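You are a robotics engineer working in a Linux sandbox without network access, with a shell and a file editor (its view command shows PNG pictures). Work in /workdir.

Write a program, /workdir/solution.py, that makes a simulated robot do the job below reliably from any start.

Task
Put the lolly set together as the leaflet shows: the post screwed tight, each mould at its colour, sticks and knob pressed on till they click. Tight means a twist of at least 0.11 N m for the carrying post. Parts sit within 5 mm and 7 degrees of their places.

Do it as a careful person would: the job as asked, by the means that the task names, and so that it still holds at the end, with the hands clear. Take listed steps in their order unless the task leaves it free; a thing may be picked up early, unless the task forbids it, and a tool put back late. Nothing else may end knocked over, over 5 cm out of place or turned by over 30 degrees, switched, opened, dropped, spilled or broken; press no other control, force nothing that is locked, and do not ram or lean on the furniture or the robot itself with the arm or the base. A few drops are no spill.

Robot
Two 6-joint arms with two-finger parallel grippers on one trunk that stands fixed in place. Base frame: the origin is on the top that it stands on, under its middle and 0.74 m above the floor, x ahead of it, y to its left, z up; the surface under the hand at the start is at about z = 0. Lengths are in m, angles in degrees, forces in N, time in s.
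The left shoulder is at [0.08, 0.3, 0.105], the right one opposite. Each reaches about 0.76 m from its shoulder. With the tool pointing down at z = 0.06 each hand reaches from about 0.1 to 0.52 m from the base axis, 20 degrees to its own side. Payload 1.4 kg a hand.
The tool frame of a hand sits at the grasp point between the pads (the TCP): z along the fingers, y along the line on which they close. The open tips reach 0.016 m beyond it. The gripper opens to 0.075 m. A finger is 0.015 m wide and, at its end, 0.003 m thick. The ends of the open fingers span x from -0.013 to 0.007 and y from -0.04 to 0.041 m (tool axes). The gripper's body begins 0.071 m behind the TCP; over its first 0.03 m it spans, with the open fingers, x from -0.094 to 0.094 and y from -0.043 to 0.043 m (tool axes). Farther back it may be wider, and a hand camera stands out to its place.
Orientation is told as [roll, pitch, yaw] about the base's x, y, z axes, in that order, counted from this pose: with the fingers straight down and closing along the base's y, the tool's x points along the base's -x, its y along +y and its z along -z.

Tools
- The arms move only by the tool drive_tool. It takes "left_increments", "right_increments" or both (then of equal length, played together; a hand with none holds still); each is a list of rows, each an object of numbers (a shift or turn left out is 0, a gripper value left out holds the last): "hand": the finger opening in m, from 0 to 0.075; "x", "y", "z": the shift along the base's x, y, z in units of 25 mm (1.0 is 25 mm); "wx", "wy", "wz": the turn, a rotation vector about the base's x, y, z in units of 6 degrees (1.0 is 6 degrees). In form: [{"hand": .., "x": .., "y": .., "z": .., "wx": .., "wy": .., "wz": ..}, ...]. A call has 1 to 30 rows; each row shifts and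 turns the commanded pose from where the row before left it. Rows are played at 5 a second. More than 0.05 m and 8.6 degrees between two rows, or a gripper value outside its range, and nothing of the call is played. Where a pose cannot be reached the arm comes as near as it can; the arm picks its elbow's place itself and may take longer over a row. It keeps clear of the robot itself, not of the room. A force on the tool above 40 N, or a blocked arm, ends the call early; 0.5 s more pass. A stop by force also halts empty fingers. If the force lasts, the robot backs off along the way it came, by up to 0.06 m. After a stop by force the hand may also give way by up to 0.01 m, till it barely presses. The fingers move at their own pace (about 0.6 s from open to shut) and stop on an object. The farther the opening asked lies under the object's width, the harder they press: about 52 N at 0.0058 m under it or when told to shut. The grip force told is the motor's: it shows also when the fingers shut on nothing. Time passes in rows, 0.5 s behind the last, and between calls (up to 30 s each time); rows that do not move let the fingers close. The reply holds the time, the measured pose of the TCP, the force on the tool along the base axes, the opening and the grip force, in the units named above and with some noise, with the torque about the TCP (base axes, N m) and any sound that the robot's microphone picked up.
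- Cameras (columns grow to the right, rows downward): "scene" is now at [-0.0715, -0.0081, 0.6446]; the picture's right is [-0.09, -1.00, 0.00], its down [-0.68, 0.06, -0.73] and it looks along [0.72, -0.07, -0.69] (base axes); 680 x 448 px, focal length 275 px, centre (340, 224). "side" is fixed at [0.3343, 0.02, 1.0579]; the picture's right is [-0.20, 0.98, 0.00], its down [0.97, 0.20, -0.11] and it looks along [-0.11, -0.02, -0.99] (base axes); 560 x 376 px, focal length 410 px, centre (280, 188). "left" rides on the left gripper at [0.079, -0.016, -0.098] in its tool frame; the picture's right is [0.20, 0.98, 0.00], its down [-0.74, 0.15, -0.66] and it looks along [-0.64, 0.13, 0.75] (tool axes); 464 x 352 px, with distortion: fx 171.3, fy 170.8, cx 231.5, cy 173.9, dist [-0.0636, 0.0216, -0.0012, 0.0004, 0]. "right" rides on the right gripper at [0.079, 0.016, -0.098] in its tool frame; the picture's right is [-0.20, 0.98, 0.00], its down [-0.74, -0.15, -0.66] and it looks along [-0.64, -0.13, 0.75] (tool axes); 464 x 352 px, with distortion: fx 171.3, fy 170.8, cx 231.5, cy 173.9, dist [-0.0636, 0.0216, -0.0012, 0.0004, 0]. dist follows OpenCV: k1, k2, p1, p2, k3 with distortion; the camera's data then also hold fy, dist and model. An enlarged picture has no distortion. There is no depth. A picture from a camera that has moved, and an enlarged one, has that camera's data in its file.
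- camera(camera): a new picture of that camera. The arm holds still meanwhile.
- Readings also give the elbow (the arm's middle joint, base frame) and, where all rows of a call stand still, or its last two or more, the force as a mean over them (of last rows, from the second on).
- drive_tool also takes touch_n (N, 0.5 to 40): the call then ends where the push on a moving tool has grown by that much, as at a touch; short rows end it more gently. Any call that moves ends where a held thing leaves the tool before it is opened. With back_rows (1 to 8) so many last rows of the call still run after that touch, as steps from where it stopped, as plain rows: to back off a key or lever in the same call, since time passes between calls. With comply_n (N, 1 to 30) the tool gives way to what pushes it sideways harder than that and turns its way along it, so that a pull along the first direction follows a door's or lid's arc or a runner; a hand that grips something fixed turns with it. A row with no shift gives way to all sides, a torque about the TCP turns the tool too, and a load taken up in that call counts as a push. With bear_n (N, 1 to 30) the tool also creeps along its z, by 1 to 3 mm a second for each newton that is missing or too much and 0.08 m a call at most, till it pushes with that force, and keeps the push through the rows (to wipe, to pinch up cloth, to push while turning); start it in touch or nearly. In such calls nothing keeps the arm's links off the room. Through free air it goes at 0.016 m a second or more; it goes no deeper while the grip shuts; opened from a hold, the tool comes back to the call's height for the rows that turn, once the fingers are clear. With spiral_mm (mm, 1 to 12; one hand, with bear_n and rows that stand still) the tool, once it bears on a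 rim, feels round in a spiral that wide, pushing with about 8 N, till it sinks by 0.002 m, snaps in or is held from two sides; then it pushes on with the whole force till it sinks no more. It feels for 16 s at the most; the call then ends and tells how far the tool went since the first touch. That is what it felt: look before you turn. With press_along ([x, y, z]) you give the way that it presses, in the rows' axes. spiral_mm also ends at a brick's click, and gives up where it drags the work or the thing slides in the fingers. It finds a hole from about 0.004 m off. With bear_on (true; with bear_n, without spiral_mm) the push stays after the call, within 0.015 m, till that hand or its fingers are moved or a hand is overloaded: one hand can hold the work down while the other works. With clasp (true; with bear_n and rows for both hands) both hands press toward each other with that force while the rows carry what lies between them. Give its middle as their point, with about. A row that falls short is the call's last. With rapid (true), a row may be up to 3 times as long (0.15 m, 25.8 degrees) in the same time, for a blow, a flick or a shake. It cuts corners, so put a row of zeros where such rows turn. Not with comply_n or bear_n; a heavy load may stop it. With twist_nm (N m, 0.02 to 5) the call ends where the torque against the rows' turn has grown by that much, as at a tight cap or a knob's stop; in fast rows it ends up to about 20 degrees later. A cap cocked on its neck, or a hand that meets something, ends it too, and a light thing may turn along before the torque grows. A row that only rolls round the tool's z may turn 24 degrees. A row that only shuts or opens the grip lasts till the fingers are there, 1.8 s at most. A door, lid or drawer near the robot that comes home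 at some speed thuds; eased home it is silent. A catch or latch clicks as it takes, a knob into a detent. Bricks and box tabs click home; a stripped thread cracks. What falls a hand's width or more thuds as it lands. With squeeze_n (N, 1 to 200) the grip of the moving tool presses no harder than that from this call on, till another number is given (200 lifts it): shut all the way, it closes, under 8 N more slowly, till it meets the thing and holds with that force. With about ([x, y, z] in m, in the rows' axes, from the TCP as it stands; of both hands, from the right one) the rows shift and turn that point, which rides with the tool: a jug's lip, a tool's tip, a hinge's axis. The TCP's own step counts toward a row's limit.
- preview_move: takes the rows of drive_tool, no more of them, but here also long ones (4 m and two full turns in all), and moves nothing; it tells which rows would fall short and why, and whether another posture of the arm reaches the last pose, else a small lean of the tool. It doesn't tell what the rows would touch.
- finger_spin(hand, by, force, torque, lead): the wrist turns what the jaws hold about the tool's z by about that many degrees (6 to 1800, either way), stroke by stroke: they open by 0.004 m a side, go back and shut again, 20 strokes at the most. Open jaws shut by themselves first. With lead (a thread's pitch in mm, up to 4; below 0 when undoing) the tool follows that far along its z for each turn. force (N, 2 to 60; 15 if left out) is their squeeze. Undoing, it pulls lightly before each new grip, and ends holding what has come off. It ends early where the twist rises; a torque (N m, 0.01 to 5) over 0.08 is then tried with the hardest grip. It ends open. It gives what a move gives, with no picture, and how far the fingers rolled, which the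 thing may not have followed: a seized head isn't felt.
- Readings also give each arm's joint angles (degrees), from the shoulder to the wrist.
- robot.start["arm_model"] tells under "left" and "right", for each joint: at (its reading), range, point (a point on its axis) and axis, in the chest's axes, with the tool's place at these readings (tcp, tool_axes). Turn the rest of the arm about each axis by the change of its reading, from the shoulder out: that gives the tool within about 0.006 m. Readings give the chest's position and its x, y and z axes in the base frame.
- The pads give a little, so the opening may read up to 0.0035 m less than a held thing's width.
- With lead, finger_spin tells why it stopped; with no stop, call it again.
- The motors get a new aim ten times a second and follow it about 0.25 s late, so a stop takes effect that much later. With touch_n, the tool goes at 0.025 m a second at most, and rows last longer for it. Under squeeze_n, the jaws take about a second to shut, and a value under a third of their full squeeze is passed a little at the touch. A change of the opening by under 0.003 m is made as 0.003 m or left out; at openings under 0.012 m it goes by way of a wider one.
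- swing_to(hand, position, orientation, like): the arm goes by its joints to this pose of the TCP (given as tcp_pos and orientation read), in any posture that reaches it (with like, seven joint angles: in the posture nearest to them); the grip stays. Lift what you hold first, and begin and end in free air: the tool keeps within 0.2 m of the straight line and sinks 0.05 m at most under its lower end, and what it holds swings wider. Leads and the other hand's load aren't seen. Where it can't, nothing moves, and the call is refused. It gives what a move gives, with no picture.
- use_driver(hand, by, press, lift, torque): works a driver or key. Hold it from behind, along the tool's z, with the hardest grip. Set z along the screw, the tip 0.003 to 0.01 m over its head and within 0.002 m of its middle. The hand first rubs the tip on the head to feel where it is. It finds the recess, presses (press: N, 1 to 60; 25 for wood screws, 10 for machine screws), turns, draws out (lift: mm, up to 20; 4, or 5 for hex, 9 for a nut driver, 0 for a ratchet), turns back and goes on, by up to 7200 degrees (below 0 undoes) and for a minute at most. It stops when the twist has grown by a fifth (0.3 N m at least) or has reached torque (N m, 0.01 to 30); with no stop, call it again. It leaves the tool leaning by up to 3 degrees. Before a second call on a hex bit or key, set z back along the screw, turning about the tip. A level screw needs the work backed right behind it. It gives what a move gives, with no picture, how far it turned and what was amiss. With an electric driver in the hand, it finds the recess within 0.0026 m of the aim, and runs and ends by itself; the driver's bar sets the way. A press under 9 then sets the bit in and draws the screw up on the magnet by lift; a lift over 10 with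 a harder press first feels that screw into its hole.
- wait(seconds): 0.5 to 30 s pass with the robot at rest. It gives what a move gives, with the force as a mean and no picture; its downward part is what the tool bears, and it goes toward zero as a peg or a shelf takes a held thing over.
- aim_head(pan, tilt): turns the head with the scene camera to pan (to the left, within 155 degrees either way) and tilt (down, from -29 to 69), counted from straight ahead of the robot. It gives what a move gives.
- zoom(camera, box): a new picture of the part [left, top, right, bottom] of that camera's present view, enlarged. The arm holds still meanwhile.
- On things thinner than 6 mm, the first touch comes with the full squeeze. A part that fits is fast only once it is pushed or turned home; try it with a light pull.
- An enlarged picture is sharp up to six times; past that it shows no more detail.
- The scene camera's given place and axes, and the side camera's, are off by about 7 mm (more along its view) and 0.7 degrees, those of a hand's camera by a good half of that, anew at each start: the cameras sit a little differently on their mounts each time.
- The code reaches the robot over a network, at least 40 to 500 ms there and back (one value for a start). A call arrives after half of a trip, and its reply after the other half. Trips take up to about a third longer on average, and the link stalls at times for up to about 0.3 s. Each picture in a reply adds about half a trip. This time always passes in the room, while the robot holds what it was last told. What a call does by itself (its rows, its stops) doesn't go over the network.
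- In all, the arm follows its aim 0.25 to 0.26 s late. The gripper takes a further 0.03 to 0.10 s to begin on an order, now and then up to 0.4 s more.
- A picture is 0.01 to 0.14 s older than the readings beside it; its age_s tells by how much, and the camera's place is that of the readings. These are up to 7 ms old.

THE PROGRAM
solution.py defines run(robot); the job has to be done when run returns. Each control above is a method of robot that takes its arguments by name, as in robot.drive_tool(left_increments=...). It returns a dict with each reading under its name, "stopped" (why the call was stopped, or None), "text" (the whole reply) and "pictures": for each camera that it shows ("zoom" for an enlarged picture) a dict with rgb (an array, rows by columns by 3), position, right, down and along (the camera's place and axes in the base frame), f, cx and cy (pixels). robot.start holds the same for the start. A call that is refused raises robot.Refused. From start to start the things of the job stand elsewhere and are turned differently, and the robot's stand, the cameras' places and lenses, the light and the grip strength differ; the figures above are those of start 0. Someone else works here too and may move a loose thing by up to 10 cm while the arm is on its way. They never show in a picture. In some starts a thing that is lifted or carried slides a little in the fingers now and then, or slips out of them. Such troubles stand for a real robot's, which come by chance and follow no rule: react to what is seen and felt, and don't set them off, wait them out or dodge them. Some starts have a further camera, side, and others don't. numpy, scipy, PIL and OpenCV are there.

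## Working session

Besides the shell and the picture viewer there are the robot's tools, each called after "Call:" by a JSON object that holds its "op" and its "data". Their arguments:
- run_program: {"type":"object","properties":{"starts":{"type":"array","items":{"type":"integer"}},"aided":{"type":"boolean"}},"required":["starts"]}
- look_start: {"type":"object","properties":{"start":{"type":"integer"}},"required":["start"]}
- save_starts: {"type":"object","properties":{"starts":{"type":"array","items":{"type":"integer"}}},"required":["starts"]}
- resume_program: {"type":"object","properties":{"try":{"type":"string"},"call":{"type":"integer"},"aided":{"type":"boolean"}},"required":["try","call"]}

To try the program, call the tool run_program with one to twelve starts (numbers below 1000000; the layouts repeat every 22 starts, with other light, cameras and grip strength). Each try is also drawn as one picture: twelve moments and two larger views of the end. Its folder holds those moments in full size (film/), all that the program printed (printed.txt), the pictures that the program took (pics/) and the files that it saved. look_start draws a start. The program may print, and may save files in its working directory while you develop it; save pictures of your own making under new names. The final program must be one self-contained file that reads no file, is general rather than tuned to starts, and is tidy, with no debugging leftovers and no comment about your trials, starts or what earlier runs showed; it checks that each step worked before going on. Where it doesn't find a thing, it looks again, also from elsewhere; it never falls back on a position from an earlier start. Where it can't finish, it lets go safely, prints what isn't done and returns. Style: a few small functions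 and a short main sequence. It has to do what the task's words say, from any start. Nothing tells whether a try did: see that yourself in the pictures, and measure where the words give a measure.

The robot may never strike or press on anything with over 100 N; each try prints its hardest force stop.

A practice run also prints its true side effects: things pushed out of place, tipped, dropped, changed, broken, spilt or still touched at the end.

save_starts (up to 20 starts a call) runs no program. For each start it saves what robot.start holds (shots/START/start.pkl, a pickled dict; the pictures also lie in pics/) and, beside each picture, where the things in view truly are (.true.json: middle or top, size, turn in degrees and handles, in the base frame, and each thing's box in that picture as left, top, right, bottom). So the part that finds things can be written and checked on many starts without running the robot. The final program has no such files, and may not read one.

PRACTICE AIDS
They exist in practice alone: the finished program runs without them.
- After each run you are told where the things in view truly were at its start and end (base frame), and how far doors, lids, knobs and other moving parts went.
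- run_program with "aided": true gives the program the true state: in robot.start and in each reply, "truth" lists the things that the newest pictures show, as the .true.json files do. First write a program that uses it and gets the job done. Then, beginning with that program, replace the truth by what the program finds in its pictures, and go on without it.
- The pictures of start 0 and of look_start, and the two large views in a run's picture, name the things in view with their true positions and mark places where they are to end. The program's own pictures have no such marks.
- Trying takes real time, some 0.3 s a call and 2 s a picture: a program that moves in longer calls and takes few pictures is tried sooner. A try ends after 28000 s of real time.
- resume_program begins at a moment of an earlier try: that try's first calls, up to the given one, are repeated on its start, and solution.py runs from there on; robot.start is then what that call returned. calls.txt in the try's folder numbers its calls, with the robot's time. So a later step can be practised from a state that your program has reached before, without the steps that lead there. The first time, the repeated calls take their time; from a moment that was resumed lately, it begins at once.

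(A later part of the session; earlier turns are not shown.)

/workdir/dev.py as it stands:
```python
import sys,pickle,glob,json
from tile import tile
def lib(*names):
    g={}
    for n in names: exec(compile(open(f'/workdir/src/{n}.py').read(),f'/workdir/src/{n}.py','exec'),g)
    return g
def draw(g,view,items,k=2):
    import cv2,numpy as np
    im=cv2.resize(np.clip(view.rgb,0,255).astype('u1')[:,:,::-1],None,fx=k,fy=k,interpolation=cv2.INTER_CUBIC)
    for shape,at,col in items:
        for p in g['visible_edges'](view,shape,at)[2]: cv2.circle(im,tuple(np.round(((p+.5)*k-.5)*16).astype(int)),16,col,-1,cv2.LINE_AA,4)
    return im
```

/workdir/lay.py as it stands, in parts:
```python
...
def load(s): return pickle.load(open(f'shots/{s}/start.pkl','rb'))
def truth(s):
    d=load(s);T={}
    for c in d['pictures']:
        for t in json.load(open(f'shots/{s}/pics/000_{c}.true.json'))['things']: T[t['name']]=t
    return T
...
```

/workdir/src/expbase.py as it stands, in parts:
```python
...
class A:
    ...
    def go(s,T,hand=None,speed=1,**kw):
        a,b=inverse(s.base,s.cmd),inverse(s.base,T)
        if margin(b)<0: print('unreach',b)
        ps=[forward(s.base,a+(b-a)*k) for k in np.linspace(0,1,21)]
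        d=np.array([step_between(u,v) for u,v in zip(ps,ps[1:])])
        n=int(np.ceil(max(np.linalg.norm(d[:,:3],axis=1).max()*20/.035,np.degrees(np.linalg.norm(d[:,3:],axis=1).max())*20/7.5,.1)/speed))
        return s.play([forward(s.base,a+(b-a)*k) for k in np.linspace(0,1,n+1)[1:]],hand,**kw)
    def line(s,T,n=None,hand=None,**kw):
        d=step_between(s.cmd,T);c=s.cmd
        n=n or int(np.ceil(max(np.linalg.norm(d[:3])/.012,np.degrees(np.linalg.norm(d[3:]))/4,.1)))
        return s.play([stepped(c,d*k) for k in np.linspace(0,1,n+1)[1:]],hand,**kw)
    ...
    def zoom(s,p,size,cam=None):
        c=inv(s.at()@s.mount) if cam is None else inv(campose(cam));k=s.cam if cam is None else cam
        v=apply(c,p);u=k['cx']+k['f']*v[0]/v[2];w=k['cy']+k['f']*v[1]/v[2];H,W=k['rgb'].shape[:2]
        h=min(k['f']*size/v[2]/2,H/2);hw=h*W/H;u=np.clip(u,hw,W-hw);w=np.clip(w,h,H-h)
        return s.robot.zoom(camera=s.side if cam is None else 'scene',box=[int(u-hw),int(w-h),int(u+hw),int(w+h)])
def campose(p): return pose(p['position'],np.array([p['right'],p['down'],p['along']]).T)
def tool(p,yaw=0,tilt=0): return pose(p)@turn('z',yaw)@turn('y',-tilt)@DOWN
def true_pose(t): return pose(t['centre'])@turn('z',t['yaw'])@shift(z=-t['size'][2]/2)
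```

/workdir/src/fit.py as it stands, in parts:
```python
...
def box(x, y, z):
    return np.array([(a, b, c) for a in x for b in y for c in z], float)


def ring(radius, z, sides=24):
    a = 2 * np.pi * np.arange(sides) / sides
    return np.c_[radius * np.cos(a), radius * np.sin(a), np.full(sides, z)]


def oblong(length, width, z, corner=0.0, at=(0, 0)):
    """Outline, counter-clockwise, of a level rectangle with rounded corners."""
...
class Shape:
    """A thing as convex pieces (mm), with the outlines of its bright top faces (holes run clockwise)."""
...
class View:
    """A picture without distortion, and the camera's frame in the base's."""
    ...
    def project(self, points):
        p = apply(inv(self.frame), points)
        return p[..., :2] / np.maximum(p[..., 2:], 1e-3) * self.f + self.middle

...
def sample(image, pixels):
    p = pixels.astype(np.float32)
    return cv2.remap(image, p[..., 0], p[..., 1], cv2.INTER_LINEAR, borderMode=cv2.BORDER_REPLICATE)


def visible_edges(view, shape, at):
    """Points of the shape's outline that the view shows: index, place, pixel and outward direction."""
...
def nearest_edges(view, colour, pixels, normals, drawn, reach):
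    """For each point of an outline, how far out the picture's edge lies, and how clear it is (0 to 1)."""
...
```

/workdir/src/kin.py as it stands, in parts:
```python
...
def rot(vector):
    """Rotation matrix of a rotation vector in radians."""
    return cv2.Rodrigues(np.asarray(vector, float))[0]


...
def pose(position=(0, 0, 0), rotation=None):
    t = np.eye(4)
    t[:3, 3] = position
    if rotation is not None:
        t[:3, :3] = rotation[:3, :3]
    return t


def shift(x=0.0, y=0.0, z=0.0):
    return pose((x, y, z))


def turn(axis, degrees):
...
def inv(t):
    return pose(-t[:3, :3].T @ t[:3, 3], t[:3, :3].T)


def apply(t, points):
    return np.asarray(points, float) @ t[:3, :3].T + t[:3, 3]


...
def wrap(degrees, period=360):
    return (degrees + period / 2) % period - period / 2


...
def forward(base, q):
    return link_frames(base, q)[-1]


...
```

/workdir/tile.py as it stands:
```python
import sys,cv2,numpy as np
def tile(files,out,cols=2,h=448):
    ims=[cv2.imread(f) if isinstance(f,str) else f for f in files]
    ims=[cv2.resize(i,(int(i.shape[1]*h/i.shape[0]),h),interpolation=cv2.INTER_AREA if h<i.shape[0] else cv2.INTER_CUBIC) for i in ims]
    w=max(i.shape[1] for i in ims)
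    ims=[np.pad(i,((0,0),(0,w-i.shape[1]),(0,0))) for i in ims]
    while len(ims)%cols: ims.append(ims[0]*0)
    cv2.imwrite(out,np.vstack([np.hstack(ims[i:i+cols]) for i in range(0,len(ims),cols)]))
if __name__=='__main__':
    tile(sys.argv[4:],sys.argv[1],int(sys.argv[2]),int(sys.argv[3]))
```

View /tmp/a.png

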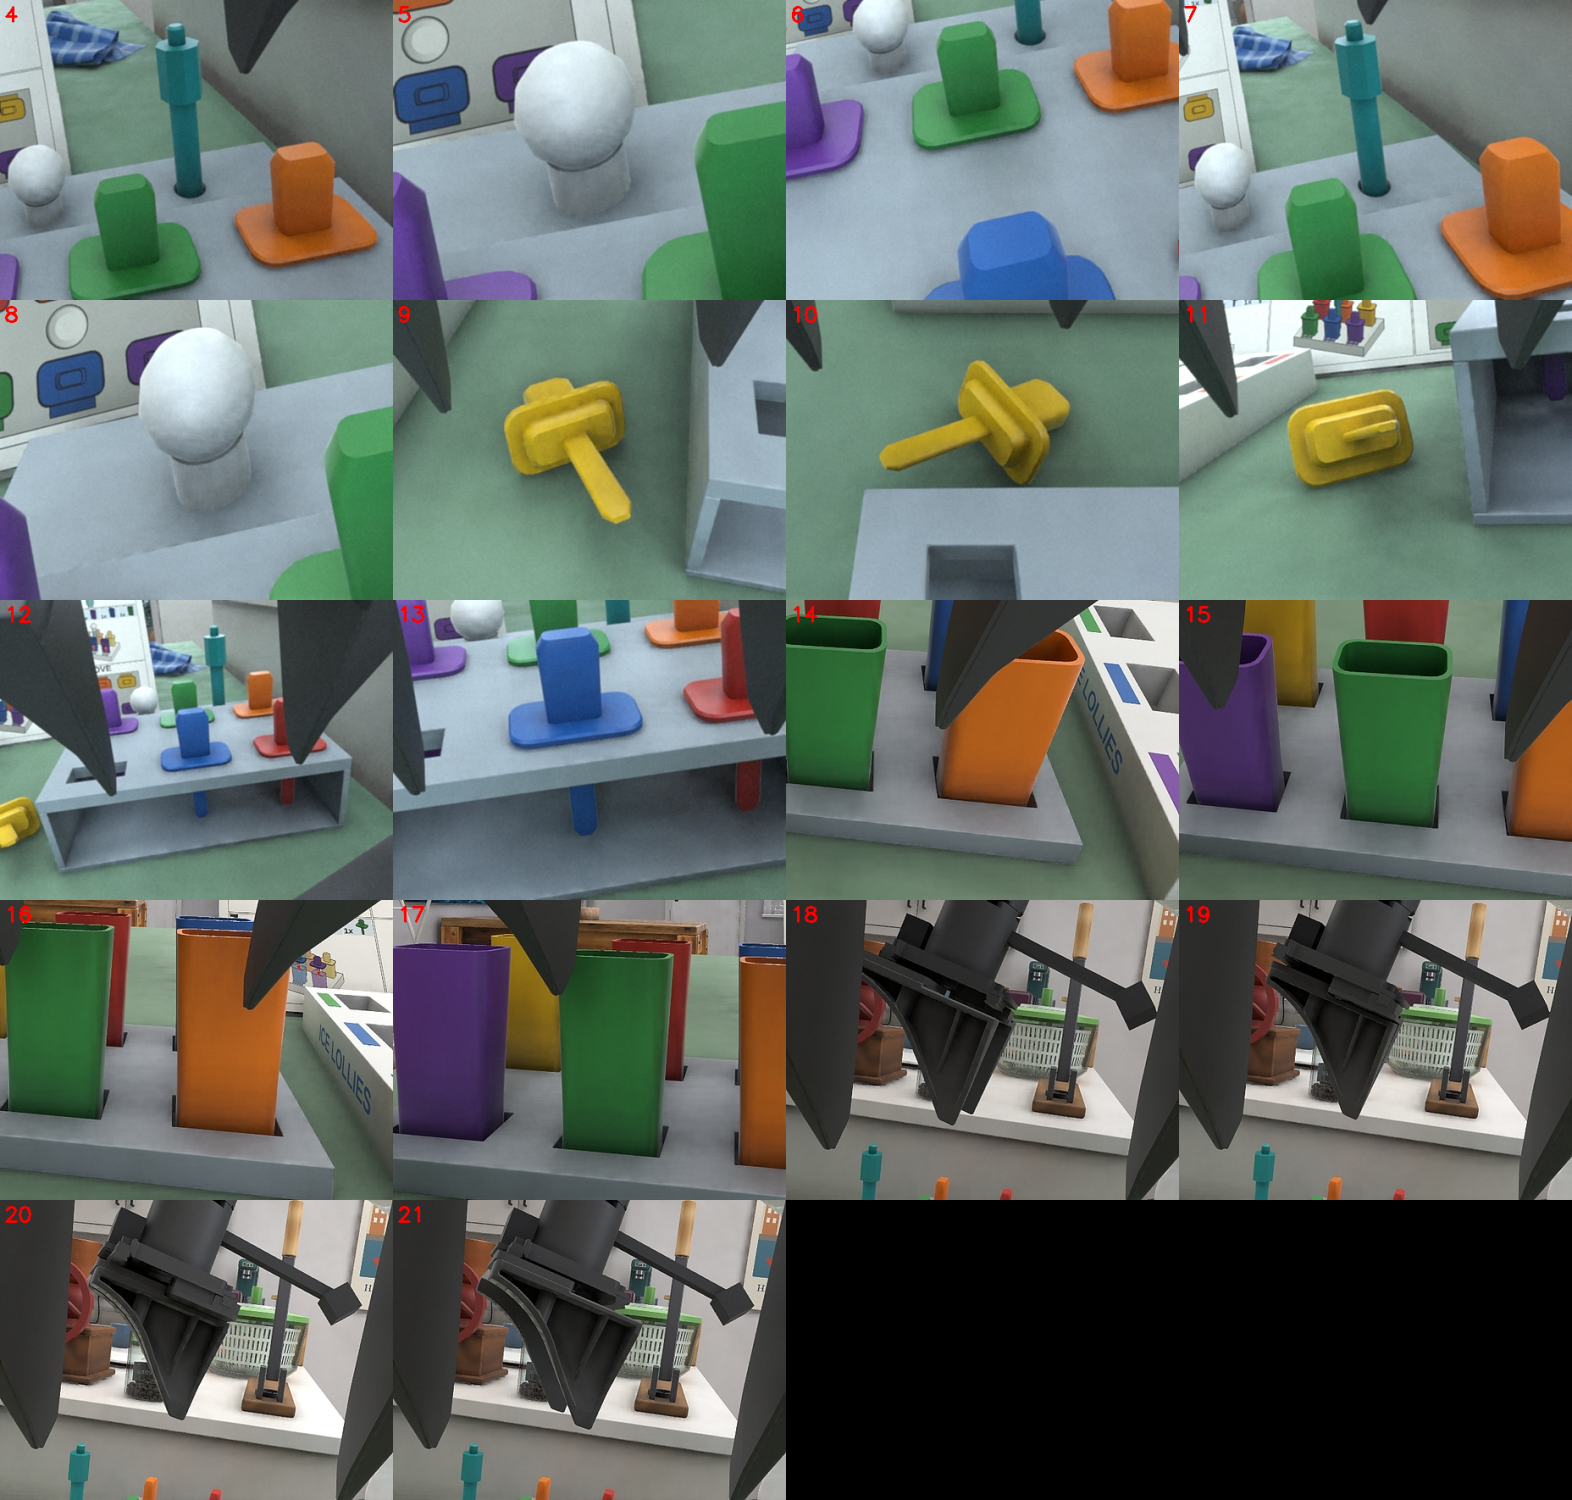

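View /tmp/b.png

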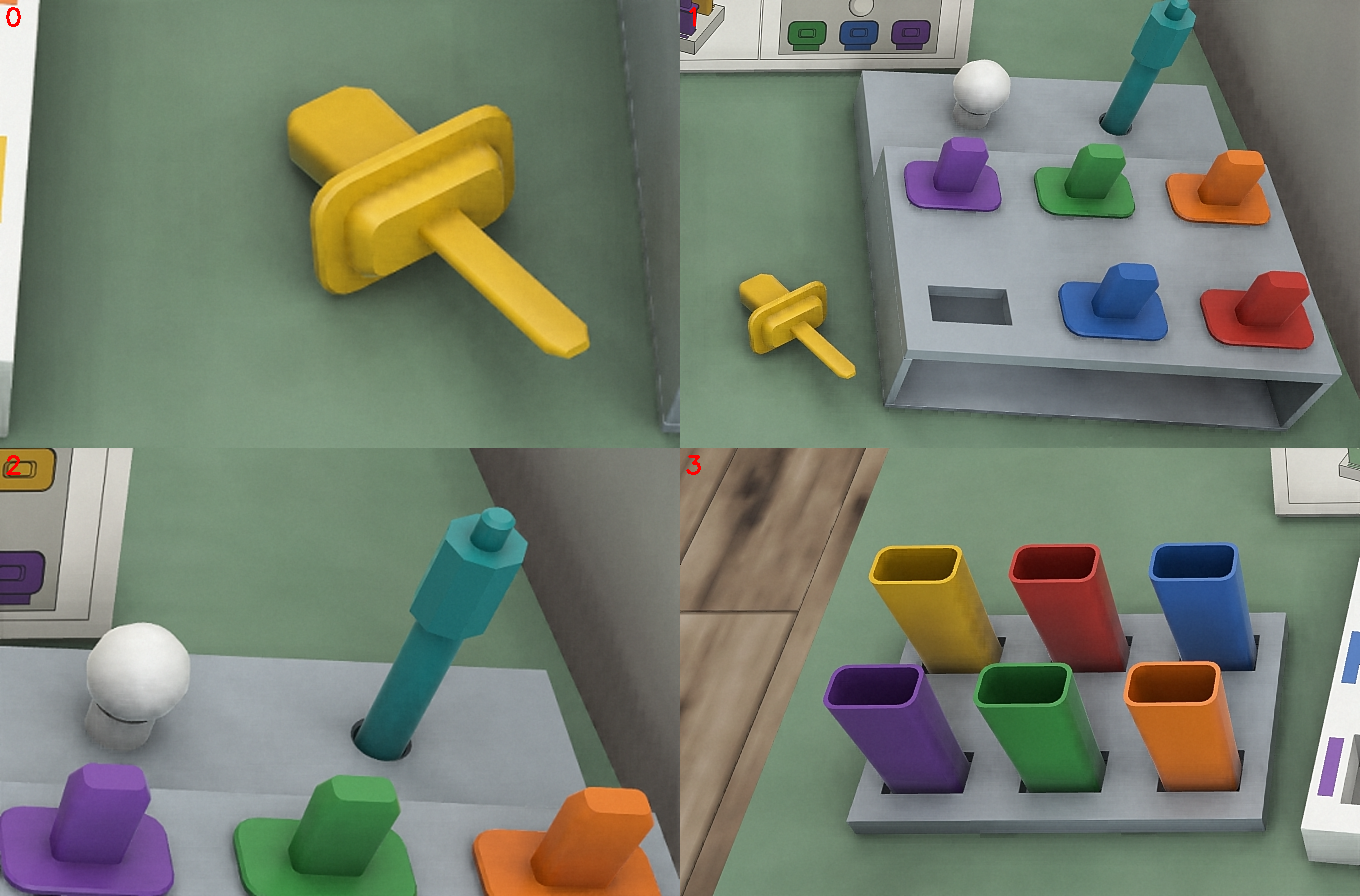

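```bash
cd /workdir; cat > /tmp/t.py <<'E'
import sys;sys.path[:0]=['/workdir']
from dev import *
g=lib('kin','fit','things','expbase');globals().update(g)
from lay import truth,load
def hs(c):
    h=cv2.cvtColor(np.float32(c).reshape(1,1,3),cv2.COLOR_RGB2HSV)[0,0];return f'{wrap(h[0]-160)+160:4.0f}/{h[1]*100:2.0f}'
for s in range(26):
    d=load(s);T=truth(s);p=d['pictures']['scene'];w=View(p,campose(p));S=true_pose(T['lolly stand'])
    F=fit([w],STAND,'white',S,[10,10,10,1,1,1],pivot=w.frame,search=.03,reach=.006)
    w.frame=S@inv(F.at)@w.frame
    col=lambda P:np.median(sample(w.rgb,w.project(np.array(P))[None])[0],0)
    wh=col(apply(F.at*0+S,[(x,y,.046) for x in(-.08,-.04,.04,.08) for y in(-.01,.01)]))
    o=[hs(col([np.array(T[c+' lolly mould']['centre'])+(-.012,0,.025)])/wh) for c in('red','orange','yellow','green','blue','purple')]
    o+=[hs(col([np.array(T['carrying post']['centre'])+(0,0,.0)])/wh),hs(col([(.15,0,0),(.15,.1,0),(.15,-.1,0)])/wh)]
    px=w.project(np.array([(.05,.35,0),(.55,.35,0),(.55,-.35,0),(.05,-.35,0)]));m=np.zeros(w.rgb.shape[:2],'u1');cv2.fillConvexPoly(m,px.astype(int),1)
    c=w.rgb[m>0];l=c.min(1);b=c[(l>np.percentile(l,93))].mean(0)
    print(s,round(F.share,2),wh.round(),(b/wh),*o)
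E
python3 /tmp/t.py
```

```text
0 0.79 [254. 255. 255.] [0.93 0.95 0.94]    2/65   27/79   47/76  129/58  216/65  264/47  182/45  135/19
1 0.78 [246. 254. 255.] [0.91 0.91 0.91]    1/63   25/79   44/76  129/56  218/66  266/50  185/66  144/17
2 0.79 [250. 254. 254.] [0.96 0.95 0.95]    3/66   26/82   44/79  128/57  217/66  267/48  182/65  128/16
3 0.79 [247. 247. 237.] [0.92 0.93 0.93]    2/66   26/82   43/76  126/54  216/65  270/47  181/62  127/16
4 0.78 [236. 241. 244.] [0.91 0.91 0.91]    3/70   26/82   46/79  130/57  218/68  267/53  183/67  136/18
5 0.79 [254. 254. 250.] [0.94 0.94 0.93]    3/66   25/78   44/78  126/54  217/62  268/51  179/59  115/16
6 0.79 [255. 255. 255.] [0.92 0.92 0.91]    4/69   27/82   44/79  124/55  215/63  270/46  176/64  112/19
7 0.79 [237. 242. 247.] [0.96 0.96 0.95]    3/70   26/82   45/80  127/58  217/65  267/53  181/66  135/17
8 0.79 [249. 250. 252.] [0.94 0.94 0.93]    2/68   26/82   45/79  128/56  218/66  272/43  182/67  135/17
9 0.8 [253. 254. 254.] [0.94 0.95 0.94]    3/67   26/80   45/77  128/57  217/65  268/49  181/65  132/17
10 0.79 [248. 249. 250.] [0.91 0.91 0.91]    3/70   27/83   44/81  126/57  217/65  269/50  181/63  126/16
11 0.82 [234. 239. 243.] [0.97 0.96 0.95]    2/71   25/80   45/82  126/55  217/67  270/52  181/66  134/18
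12 0.78 [254. 255. 255.] [0.92 0.93 0.93]    1/64   28/81   47/79  113/53  216/72  264/52  183/65  144/20
13 0.81 [246. 247. 244.] [0.94 0.94 0.94]    1/62   24/75   42/73  130/53  218/65  266/47  183/64  132/18
14 0.79 [222. 220. 215.] [0.94 0.94 0.94]    3/69   26/83   44/80  128/57  217/68  270/51  181/71  132/18
15 0.76 [174. 207. 224.] [0.92 0.91 0.9 ]    1/66   25/82   44/81  130/61  216/68  267/51  181/72  137/18
16 0.79 [255. 255. 255.] [0.95 0.96 0.95]    4/68   27/82   44/78  126/56  216/65  270/47  179/59  115/17
17 0.81 [241. 244. 243.] [0.96 0.95 0.95]    2/68   25/81   44/79  126/55  217/64  270/48  181/65  124/15
18 0.79 [255. 255. 243.] [0.92 0.9  0.9 ]    3/72   24/85   39/82  120/51  219/61  281/49  179/50   84/17
19 0.79 [247. 242. 236.] [0.91 0.92 0.92]    1/63   26/80   44/77  130/56  218/65  269/50  183/62  133/17
20 0.79 [242. 251. 253.] [0.9 0.9 0.9]    3/67   27/80   45/77  130/58  217/66  264/51  184/61  133/17
21 0.77 [229. 231. 227.] [0.95 0.95 0.95]    2/67   27/83   45/79  128/58  217/68  267/52  183/66  131/17
22 0.79 [239. 239. 236.] [0.94 0.94 0.94]    2/67   26/83   43/79  129/56  218/67  267/52  183/70  131/17
23 0.72 [241. 242. 235.] [0.9 0.9 0.9]    1/67   26/81   43/78  130/57  218/67  267/52  184/68  135/17
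24 0.79 [233. 233. 231.] [0.97 0.97 0.97]    2/66   26/82   44/80  128/58  217/67  268/51  181/67  134/18
25 0.79 [249. 254. 252.] [0.93 0.92 0.92]    2/69   25/79   43/77  127/54  216/67  270/49  182/62  128/16
```

```bash
cd /workdir; cat > src/things.py <<'E'

COLUMN, ROW, DECK = 72, 40, 46
POCKETS = {"red": (-COLUMN, ROW), "orange": (0, ROW), "yellow": (COLUMN, ROW),
           "green": (-COLUMN, -ROW), "blue": (0, -ROW), "purple": (COLUMN, -ROW)}
STAND = Shape([[box((-110, 110), (-70, 70), (0, DECK))]],
              [oblong(220, 140, DECK)] + [oblong(43, 24.7, DECK, at=p)[::-1] for p in POCKETS.values()]
              + [oblong(36, 8, DECK + 0.2, at=(x, y * 61 / ROW))[::-1] for x, y in POCKETS.values()], 4, silhouette=False)
HUES = {"red": (1, 13, 0.4), "orange": (25, 11, 0.5), "yellow": (45, 12, 0.5), "green": (127, 30, 0.38),
        "teal": (182, 20, 0.4), "blue": (217, 16, 0.42), "purple": (270, 28, 0.3)}


def likeness(rgb, colour):
    """How much each pixel of a white-balanced picture looks like the colour, from 0 to 1."""
    hue, saturation, value = cv2.split(cv2.cvtColor(rgb, cv2.COLOR_RGB2HSV))
    if colour == "white":
        low = rgb.min(2)
        return np.clip(low / np.percentile(low, 97), 0, 1) ** 2
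    if colour == "grey":
        return np.clip((0.3 - saturation) / 0.1, 0, 1) * np.clip((rgb[..., 2] / (rgb[..., 1] + 1) - 0.93) / 0.07, 0, 1) * np.clip(value / 120, 0, 1)
    middle, width, least = HUES[colour]
    return (np.clip(2.5 - 2 * np.abs(wrap(hue - middle)) / width, 0, 1) * np.clip(0.5 + (saturation - least) / 0.2, 0, 1)
            * np.clip((value - 12) / 15, 0, 1))
E
cat > dims.py <<'E'
import sys;sys.path[:0]=['/workdir']
from dev import *
g=lib('kin','fit','things','expbase');globals().update(g)
from lay import truth
from scipy.spatial import cKDTree
from scipy.optimize import least_squares
V=pickle.load(open('/workdir/runs/007_start22/views.pkl','rb'));T=truth(22)
def view(i):
    w=View(V[i]['pic'],campose(V[i]['pic']))
    if V[i]['side']=='right': w.rgb/=np.float32([.97,1.02,1.04])
    return w
def mould(p): return Shape([[oblong(p[0],p[1],0,p[2]),oblong(46,p[6],88,p[3])]],[oblong(46-2*p[4],p[6]-2*p[4],88,p[5])[::-1]],1.5)
def stick(p): return Shape([[oblong(p[0],p[1],1,p[2]),oblong(p[0],p[1],p[3],p[2]),oblong(p[4],p[5],39,p[2])],[oblong(53,34,0,p[6]),oblong(53,34,p[7],p[6])],
   [oblong(p[8],p[9],1,p[10]),oblong(p[8],p[9],-p[11],p[10]),oblong(p[12],p[13],-p[14],p[10])],[oblong(p[15],p[16],0,1),oblong(p[15],p[16],-p[17],1),oblong(p[18],p[16],-56,1)]],spacing=1.5)
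def post(p): return Shape([[ring(p[0],0),ring(p[0],p[1]+1)],[ring(p[2],p[1],8),ring(p[2],p[3],8)],[ring(p[4],p[3]-1),ring(p[4],136-p[5]),ring(p[6],136)]],spacing=1.5)
def knob(p): return Shape([[ring(p[0]*np.cos(a),p[1]+p[0]*np.sin(a)) for a in np.linspace(-1.45,1.45,13)],[ring(p[2],0),ring(p[2],20)]],spacing=1.5)
def solve(make,p0,obs,sd=3):
    p=np.array(p0,float);A=[]
    for i,col,at,bl in obs:
        w=view(i);F=fit([w],make(p),col,at,[10,10,10,4,4,4],pivot=w.frame,search=.03,reach=.005);d=F.at@inv(at);w.blockers=[(s,d@a,gr) for s,a,gr in bl];A.append([w,col,F.at])
    for it in range(4):
        sh=make(p);M=[]
        for a in A:
            w,col,at=a;a[2]=at=fit([w],sh,col,at,[20,20,20,8,8,8],reach=.003).at
            idx,pts,px,n=visible_edges(w,sh,at);sc=w.f/np.median(apply(inv(w.frame),pts)[:,2])
            miss,cl=nearest_edges(w,col,px,n,sh.drawn[idx],sc*.002);k=cl>.4;M.append(((px+n*miss[:,None])[k],n[k],sc))
        cache={}
        def res(x):
            key=x[:len(p)].tobytes()
            if key not in cache: cache[key]=make(x[:len(p)])
            sh=cache[key];r=[]
            for j,((w,col,at),(m,n0,sc)) in enumerate(zip(A,M)):
                d=x[len(p)+6*j:][:6];idx,pts,px,n=visible_edges(w,sh,at@pose(d[:3]/1000,rot(np.radians(d[3:]))))
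                k=cKDTree(np.c_[px,n*sc*.003]).query(np.c_[m,n0*sc*.003])[1];r.append(((m-px[k])*n[k]).sum(1)/sc*1000/.25)
            return np.r_[np.concatenate(r),(x[:len(p)]-p0)/sd,x[len(p):]/5]
        x=np.r_[p,np.zeros(6*len(A))]
        for _ in range(2):
            r=res(x);J=np.array([(res(x+e*.05)-r)/.05 for e in np.eye(len(x))]).T;J[np.abs(J)>30]=0;wt=1/(1+r**2);x=x-np.linalg.solve((J.T*wt)@J+np.eye(len(x))*.5,(J.T*wt)@r)
        p=x[:len(p)]
        for j,a in enumerate(A): d=x[len(p)+6*j:][:6];a[2]=a[2]@pose(d[:3]/1000,rot(np.radians(d[3:])))
    print(make.__name__,p,np.median(np.abs(r))*.25)
    return [draw(g,w,[(make(p),at,(255,0,255))],1) for w,c,at in A]
if __name__=='__main__':
    tp=lambda n:true_pose(T[n]);ims=[]
    rack=(Shape([[box((-110,110),(-70,70),(-20,9))]]),tp('green lolly mould'),0.0005)
    ims+=solve(mould,[40,21,5,7,2,5,27],[(15,'green',tp('green lolly mould'),[rack]),(17,'green',tp('green lolly mould'),[rack]),(16,'orange',tp('orange lolly mould'),[rack]),(3,'green',tp('green lolly mould'),[rack]),(3,'orange',tp('orange lolly mould'),[rack]),(3,'purple',tp('purple lolly mould'),[rack])])[:4]
    st=lambda n:tp(n)@shift(z=.056);deck=lambda n:[(Shape([[box((-110,110),(-70,70),(-10,-1))]]),st(n),0)]
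    ly=pose(T['yellow lolly stick']['centre'])@turn('z',118)@turn('x',108)@shift(z=.0085)
    ims+=solve(stick,[24,14,4,34,19,9,9,3,40,21,5,7,37,18,10,11,4,50,6],[(0,'yellow',ly,[]),(9,'yellow',ly,[]),(10,'yellow',ly,[]),(11,'yellow',ly,[]),(6,'green',st('green lolly stick'),deck('green lolly stick')),(4,'orange',st('orange lolly stick'),deck('orange lolly stick')),(13,'blue',st('blue lolly stick'),deck('blue lolly stick'))])
    P=tp('carrying post');b=[(Shape([[box((-110,110),(-70,70),(-10,30))]]),P,0)]
    ims+=solve(post,[8.5,96,12.5,126,4.5,1.5,3.5],[(2,'teal',P,b),(4,'teal',P,b),(7,'teal',P,b)])
    P=tp('ball knob')
    ims+=solve(knob,[17,28,11],[(2,'white',P,[]),(5,'white',P,[]),(8,'white',P,[])])[1:]
    tile(ims,'/tmp/a.png',4,300)
E
time python3 dims.py
```

```text
mould [38.52 20.35  4.61  7.12  2.09  5.85 26.62] 0.049595337618488285
stick [23.53 11.78  2.52 33.6  17.11  8.81  8.93  2.9  40.81 20.08  6.34  6.26 35.35 22.95  4.97 10.96  3.18 51.87  6.19] 0.07102691540175265
post [  8.14  94.37  12.96 124.6    4.98   1.37   3.6 ] 0.09684618907171964
knob [16.95 27.1  11.  ] 0.10062190456903784
real	0m20.332s
user	0m21.595s
sys	0m0.241s
```

View /tmp/a.png

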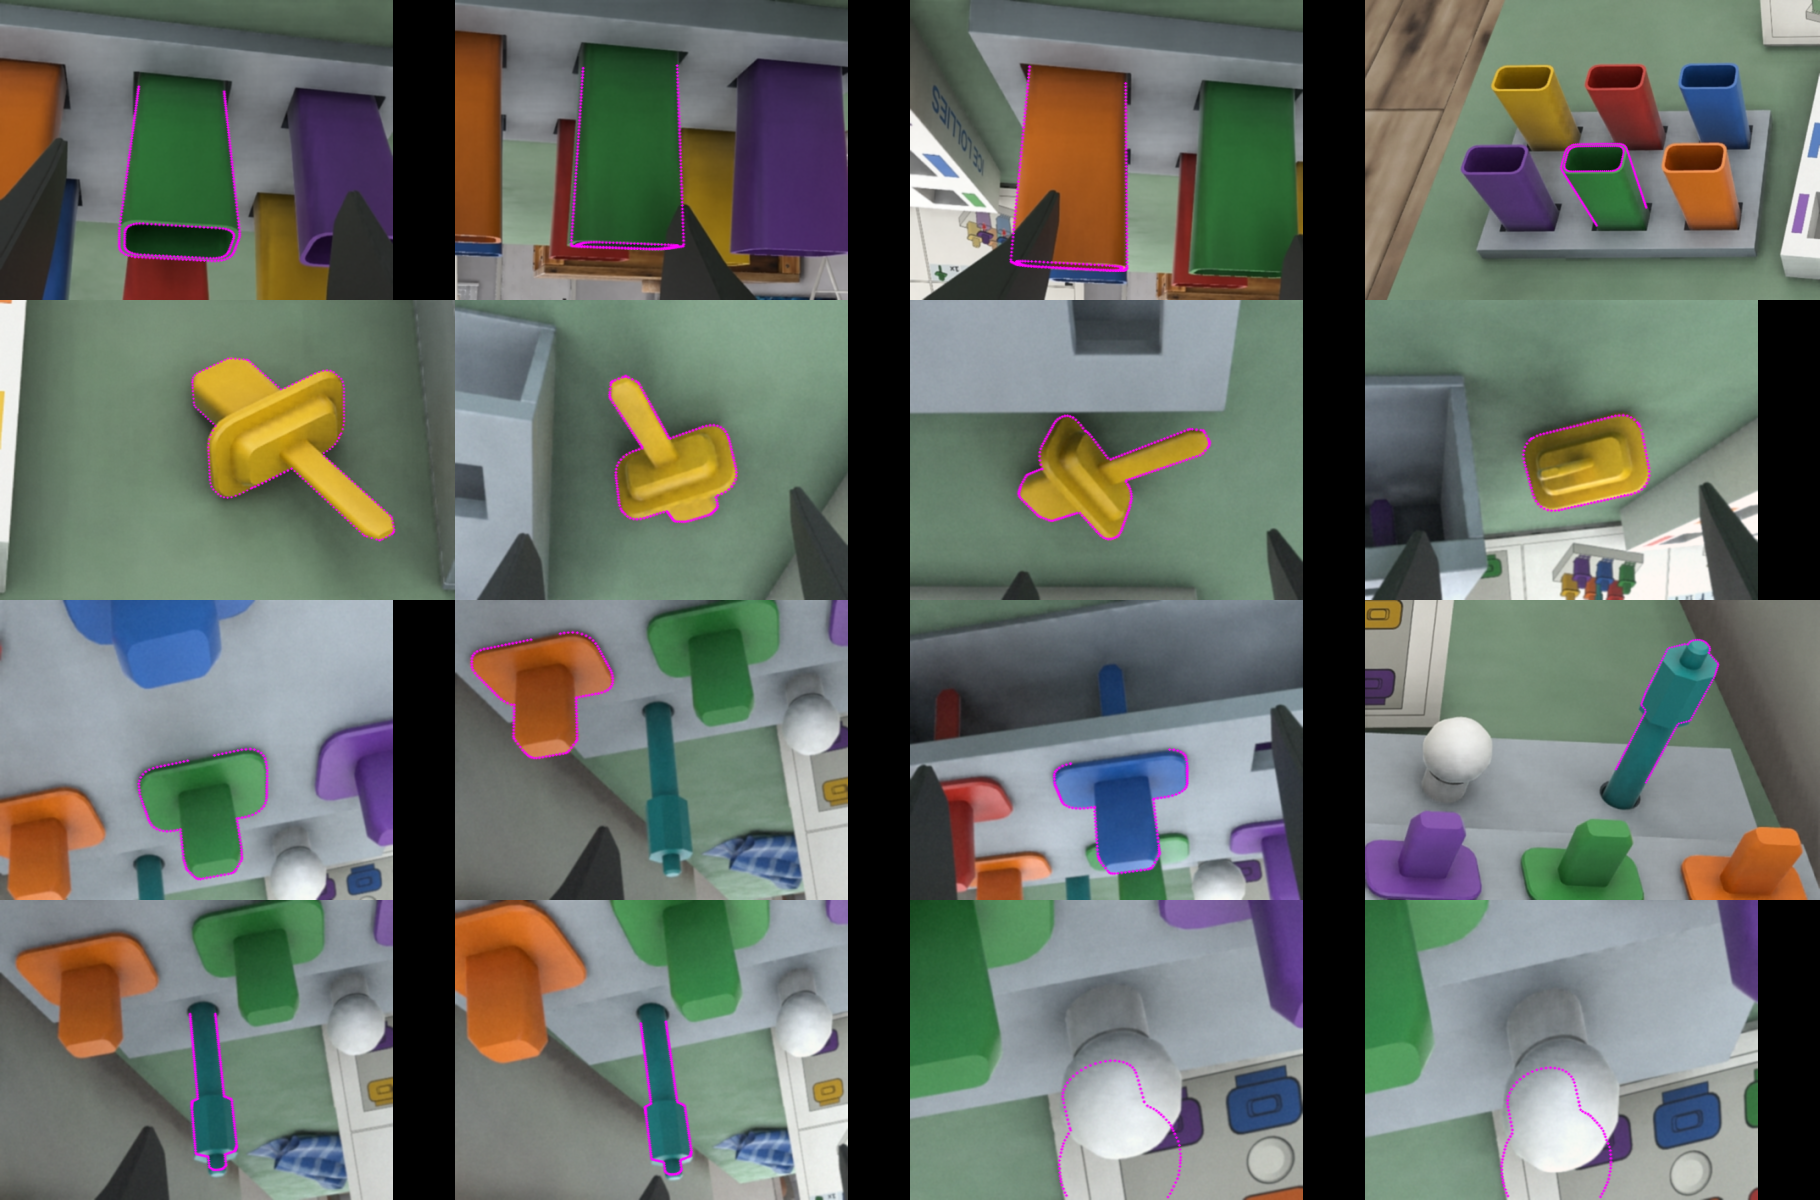

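```bash
cd /workdir; cat > /tmp/t.py <<'E'
import sys;sys.path[:0]=['/workdir']
from dev import *
g=lib('kin','fit','things','expbase');globals().update(g)
V=pickle.load(open('/workdir/runs/007_start22/views.pkl','rb'))
ims=[]
for i,y in((19,0),(18,0)):
    v=V[i];w=View(v['pic'],campose(v['pic']));O=v['other']
    X,Z=np.meshgrid(np.arange(-130,110,.4),np.arange(-170,30,.4))
    im=sample(v['pic']['rgb'],w.project(apply(O,np.stack([X,X*0+y,Z],-1)/1000)))[:,:,::-1].copy();im=np.clip(im*1.6,0,255).astype('u1')
    for x in range(-120,101,20):
        for z in range(-160,21,20): cv2.circle(im,(int((x+130)/.4),int((z+170)/.4)),3 if x==z==0 else 1,(0,0,255),-1)
    ims.append(im);print(apply(inv(O),w.frame[:3,3]))
V=pickle.load(open('/workdir/runs/006_start1/views.pkl','rb'))
for v in [v for v in V if v['name']=='tips'][:2]:
    w=View(v['pic'],campose(v['pic'])@np.eye(4));w.frame=inv(v['tool'])@w.frame@pose(np.array([2.1,.78,-1.47])/1000,rot(np.radians([.11,.14,.12])))
    im=np.clip(v['pic']['rgb'][:,:,::-1]*1.6,0,255).astype('u1')
    for s in(-1,1):
        for x in(-.01,0,.01):
            for z in(-.02,-.01,0,.01): cv2.circle(im,tuple(w.project(np.array([x,s*v['width']/2,z])).round().astype(int)),3 if x==z==0 else 1,(0,0,255),-1)
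    ims.append(im)
tile(ims,'/tmp/a.png',2,450)
E
python3 /tmp/t.py
```

```text
[ 0.06  0.39 -0.05]
[ 0.06  0.39 -0.05]
```

View /tmp/a.png

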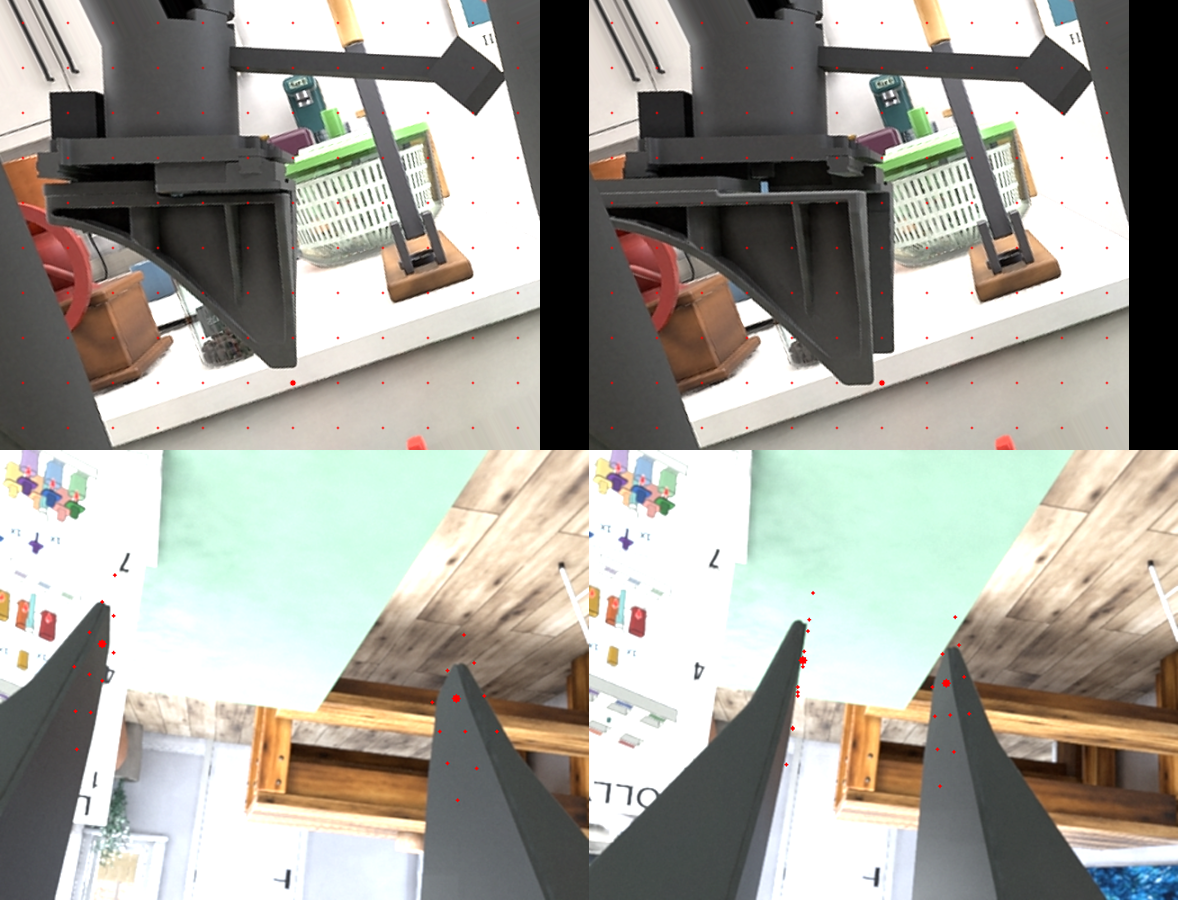

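```bash
cd /workdir
cat > src/things.py <<'E'

# ---------------------------------------------------------------- the things of the job (mm) and the robot's body

COLUMN, ROW, DECK, POCKET_FLOOR, STUD_TOP = 72, 40, 46, 20, 58
POCKETS = {"red": (-COLUMN, ROW), "orange": (0, ROW), "yellow": (COLUMN, ROW),
           "green": (-COLUMN, -ROW), "blue": (0, -ROW), "purple": (COLUMN, -ROW)}
STAND = Shape([[box((-110, 110), (-70, 70), (0, DECK))]],
              [oblong(220, 140, DECK)] + [oblong(43, 24.7, DECK, at=p)[::-1] for p in POCKETS.values()]
              + [oblong(36, 8, DECK + 0.2, at=(x, y * 61 / ROW))[::-1] for x, y in POCKETS.values()],
              spacing=4, silhouette=False)
MOULD = Shape([[oblong(38.5, 20, 0, 4.6), oblong(46, 26.8, 88, 7)]], [oblong(41.8, 22.6, 88, 5.6)[::-1]], spacing=2)
STICK = Shape([[oblong(23.6, 11.9, 1, 2.6), oblong(23.6, 11.9, 33.7, 2.6), oblong(17.2, 8.8, 39, 2.5)],
               [oblong(53, 34, 0, 9), oblong(53, 34, 3, 9)],
               [oblong(41, 21.5, 1, 6), oblong(41, 21.5, -4, 6), oblong(37, 18, -6.5, 5)],
               [oblong(11, 3.2, 0, 1), oblong(11, 3.2, -51.8, 1), oblong(6.2, 3.2, -56, 1)]], spacing=1.5)
POST = Shape([[ring(8.1, 0), ring(8.1, 95)], [ring(13, 94.4, 8), ring(13, 124.6, 8)],
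              [ring(5, 124), ring(5, 134.6), ring(3.6, 136)]], spacing=2)
KNOB = Shape([[ring(17 * np.cos(a), 28 + 17 * np.sin(a), 20) for a in np.linspace(-1.4, 1.4, 11)],
              [ring(10.5, 0, 20), ring(10.5, 18, 20)]], spacing=2)
LOW_RACK = Shape([[box((-110, 110), (-70, 70), (0, 14))]], spacing=5)
TALL_RACK = Shape([[box((-110, 110), (-115, 25), (0, 64))], [box((-110, 110), (24, 115), (0, 34))]], spacing=5)

# Hue, half the width of its band, and least saturation.
HUES = {"red": (1, 13, 0.4), "orange": (25, 11, 0.5), "yellow": (45, 12, 0.5), "green": (127, 30, 0.38),
        "teal": (182, 20, 0.4), "blue": (217, 16, 0.42), "purple": (270, 28, 0.3)}


def likeness(rgb, colour):
    """How much each pixel of a white-balanced picture looks like the colour, from 0 to 1."""
    hue, saturation, value = cv2.split(cv2.cvtColor(rgb, cv2.COLOR_RGB2HSV))
    if colour == "white":
        low = rgb.min(2)
        return np.clip(low / np.percentile(low, 98), 0, 1) ** 2
    if colour == "grey":
        bluish = (rgb[..., 2] + 1) / (rgb[..., :2].max(2) + 1)
        return np.clip((bluish - 0.98) / 0.05, 0, 1) * np.clip((0.36 - saturation) / 0.1, 0, 1)
    middle, width, least = HUES[colour]
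    return (np.clip(2.5 - 2 * np.abs(wrap(hue - middle)) / width, 0, 1)
            * np.clip(0.5 + (saturation - least) / 0.2, 0, 1) * np.clip((value - 12) / 15, 0, 1))


def white_of(rgb):
    """The colour cast of a picture, from the brightest pixels that are not clipped."""
    pixels = rgb.reshape(-1, 3).astype(np.float32)
    pixels = pixels[pixels.max(1) < 250]
    white = pixels[pixels.min(1) >= np.percentile(pixels.min(1), 94)].mean(0)
    return white / white.mean()
E
cat > src/exp4.py <<'E'
def run(robot):
    out=[]
    arms={s:A(robot,s) for s in('left','right')};L,R=arms['left'],arms['right']
    for s,a in arms.items():
        sg=1 if s=='left' else -1
        a.line(tool((.38,sg*.29,.2),0,25));a.go(tool((.3,sg*.29,.28),0,35))
    robot.aim_head(pan=0,tilt=55);sc=robot.camera(camera='scene')['pictures']['scene']
    w=View(sc,campose(sc));p=w.project(box((.1,.5),(-.48,.44),(0,.12)));b=[int(v) for v in np.r_[np.maximum(p.min(0),0),np.minimum(p.max(0),w.size)]]
    for q in ((35,-45,125,40,0,0),(-20,-55,125,40,0,0)):
        for a,sg in((L,1),(R,-1)): a.go(forward(a.base,np.array(q)*(sg,1,1,1,1,1)))
        out.append(dict(pic=robot.zoom(camera='scene',box=b)['pictures']['zoom'],q={s:a.q() for s,a in arms.items()}))
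    pickle.dump(out,open('views.pkl','wb'))
E
cat src/kin.py src/fit.py src/things.py src/expbase.py src/exp4.py > solution.py
```

```text
(no output)
```

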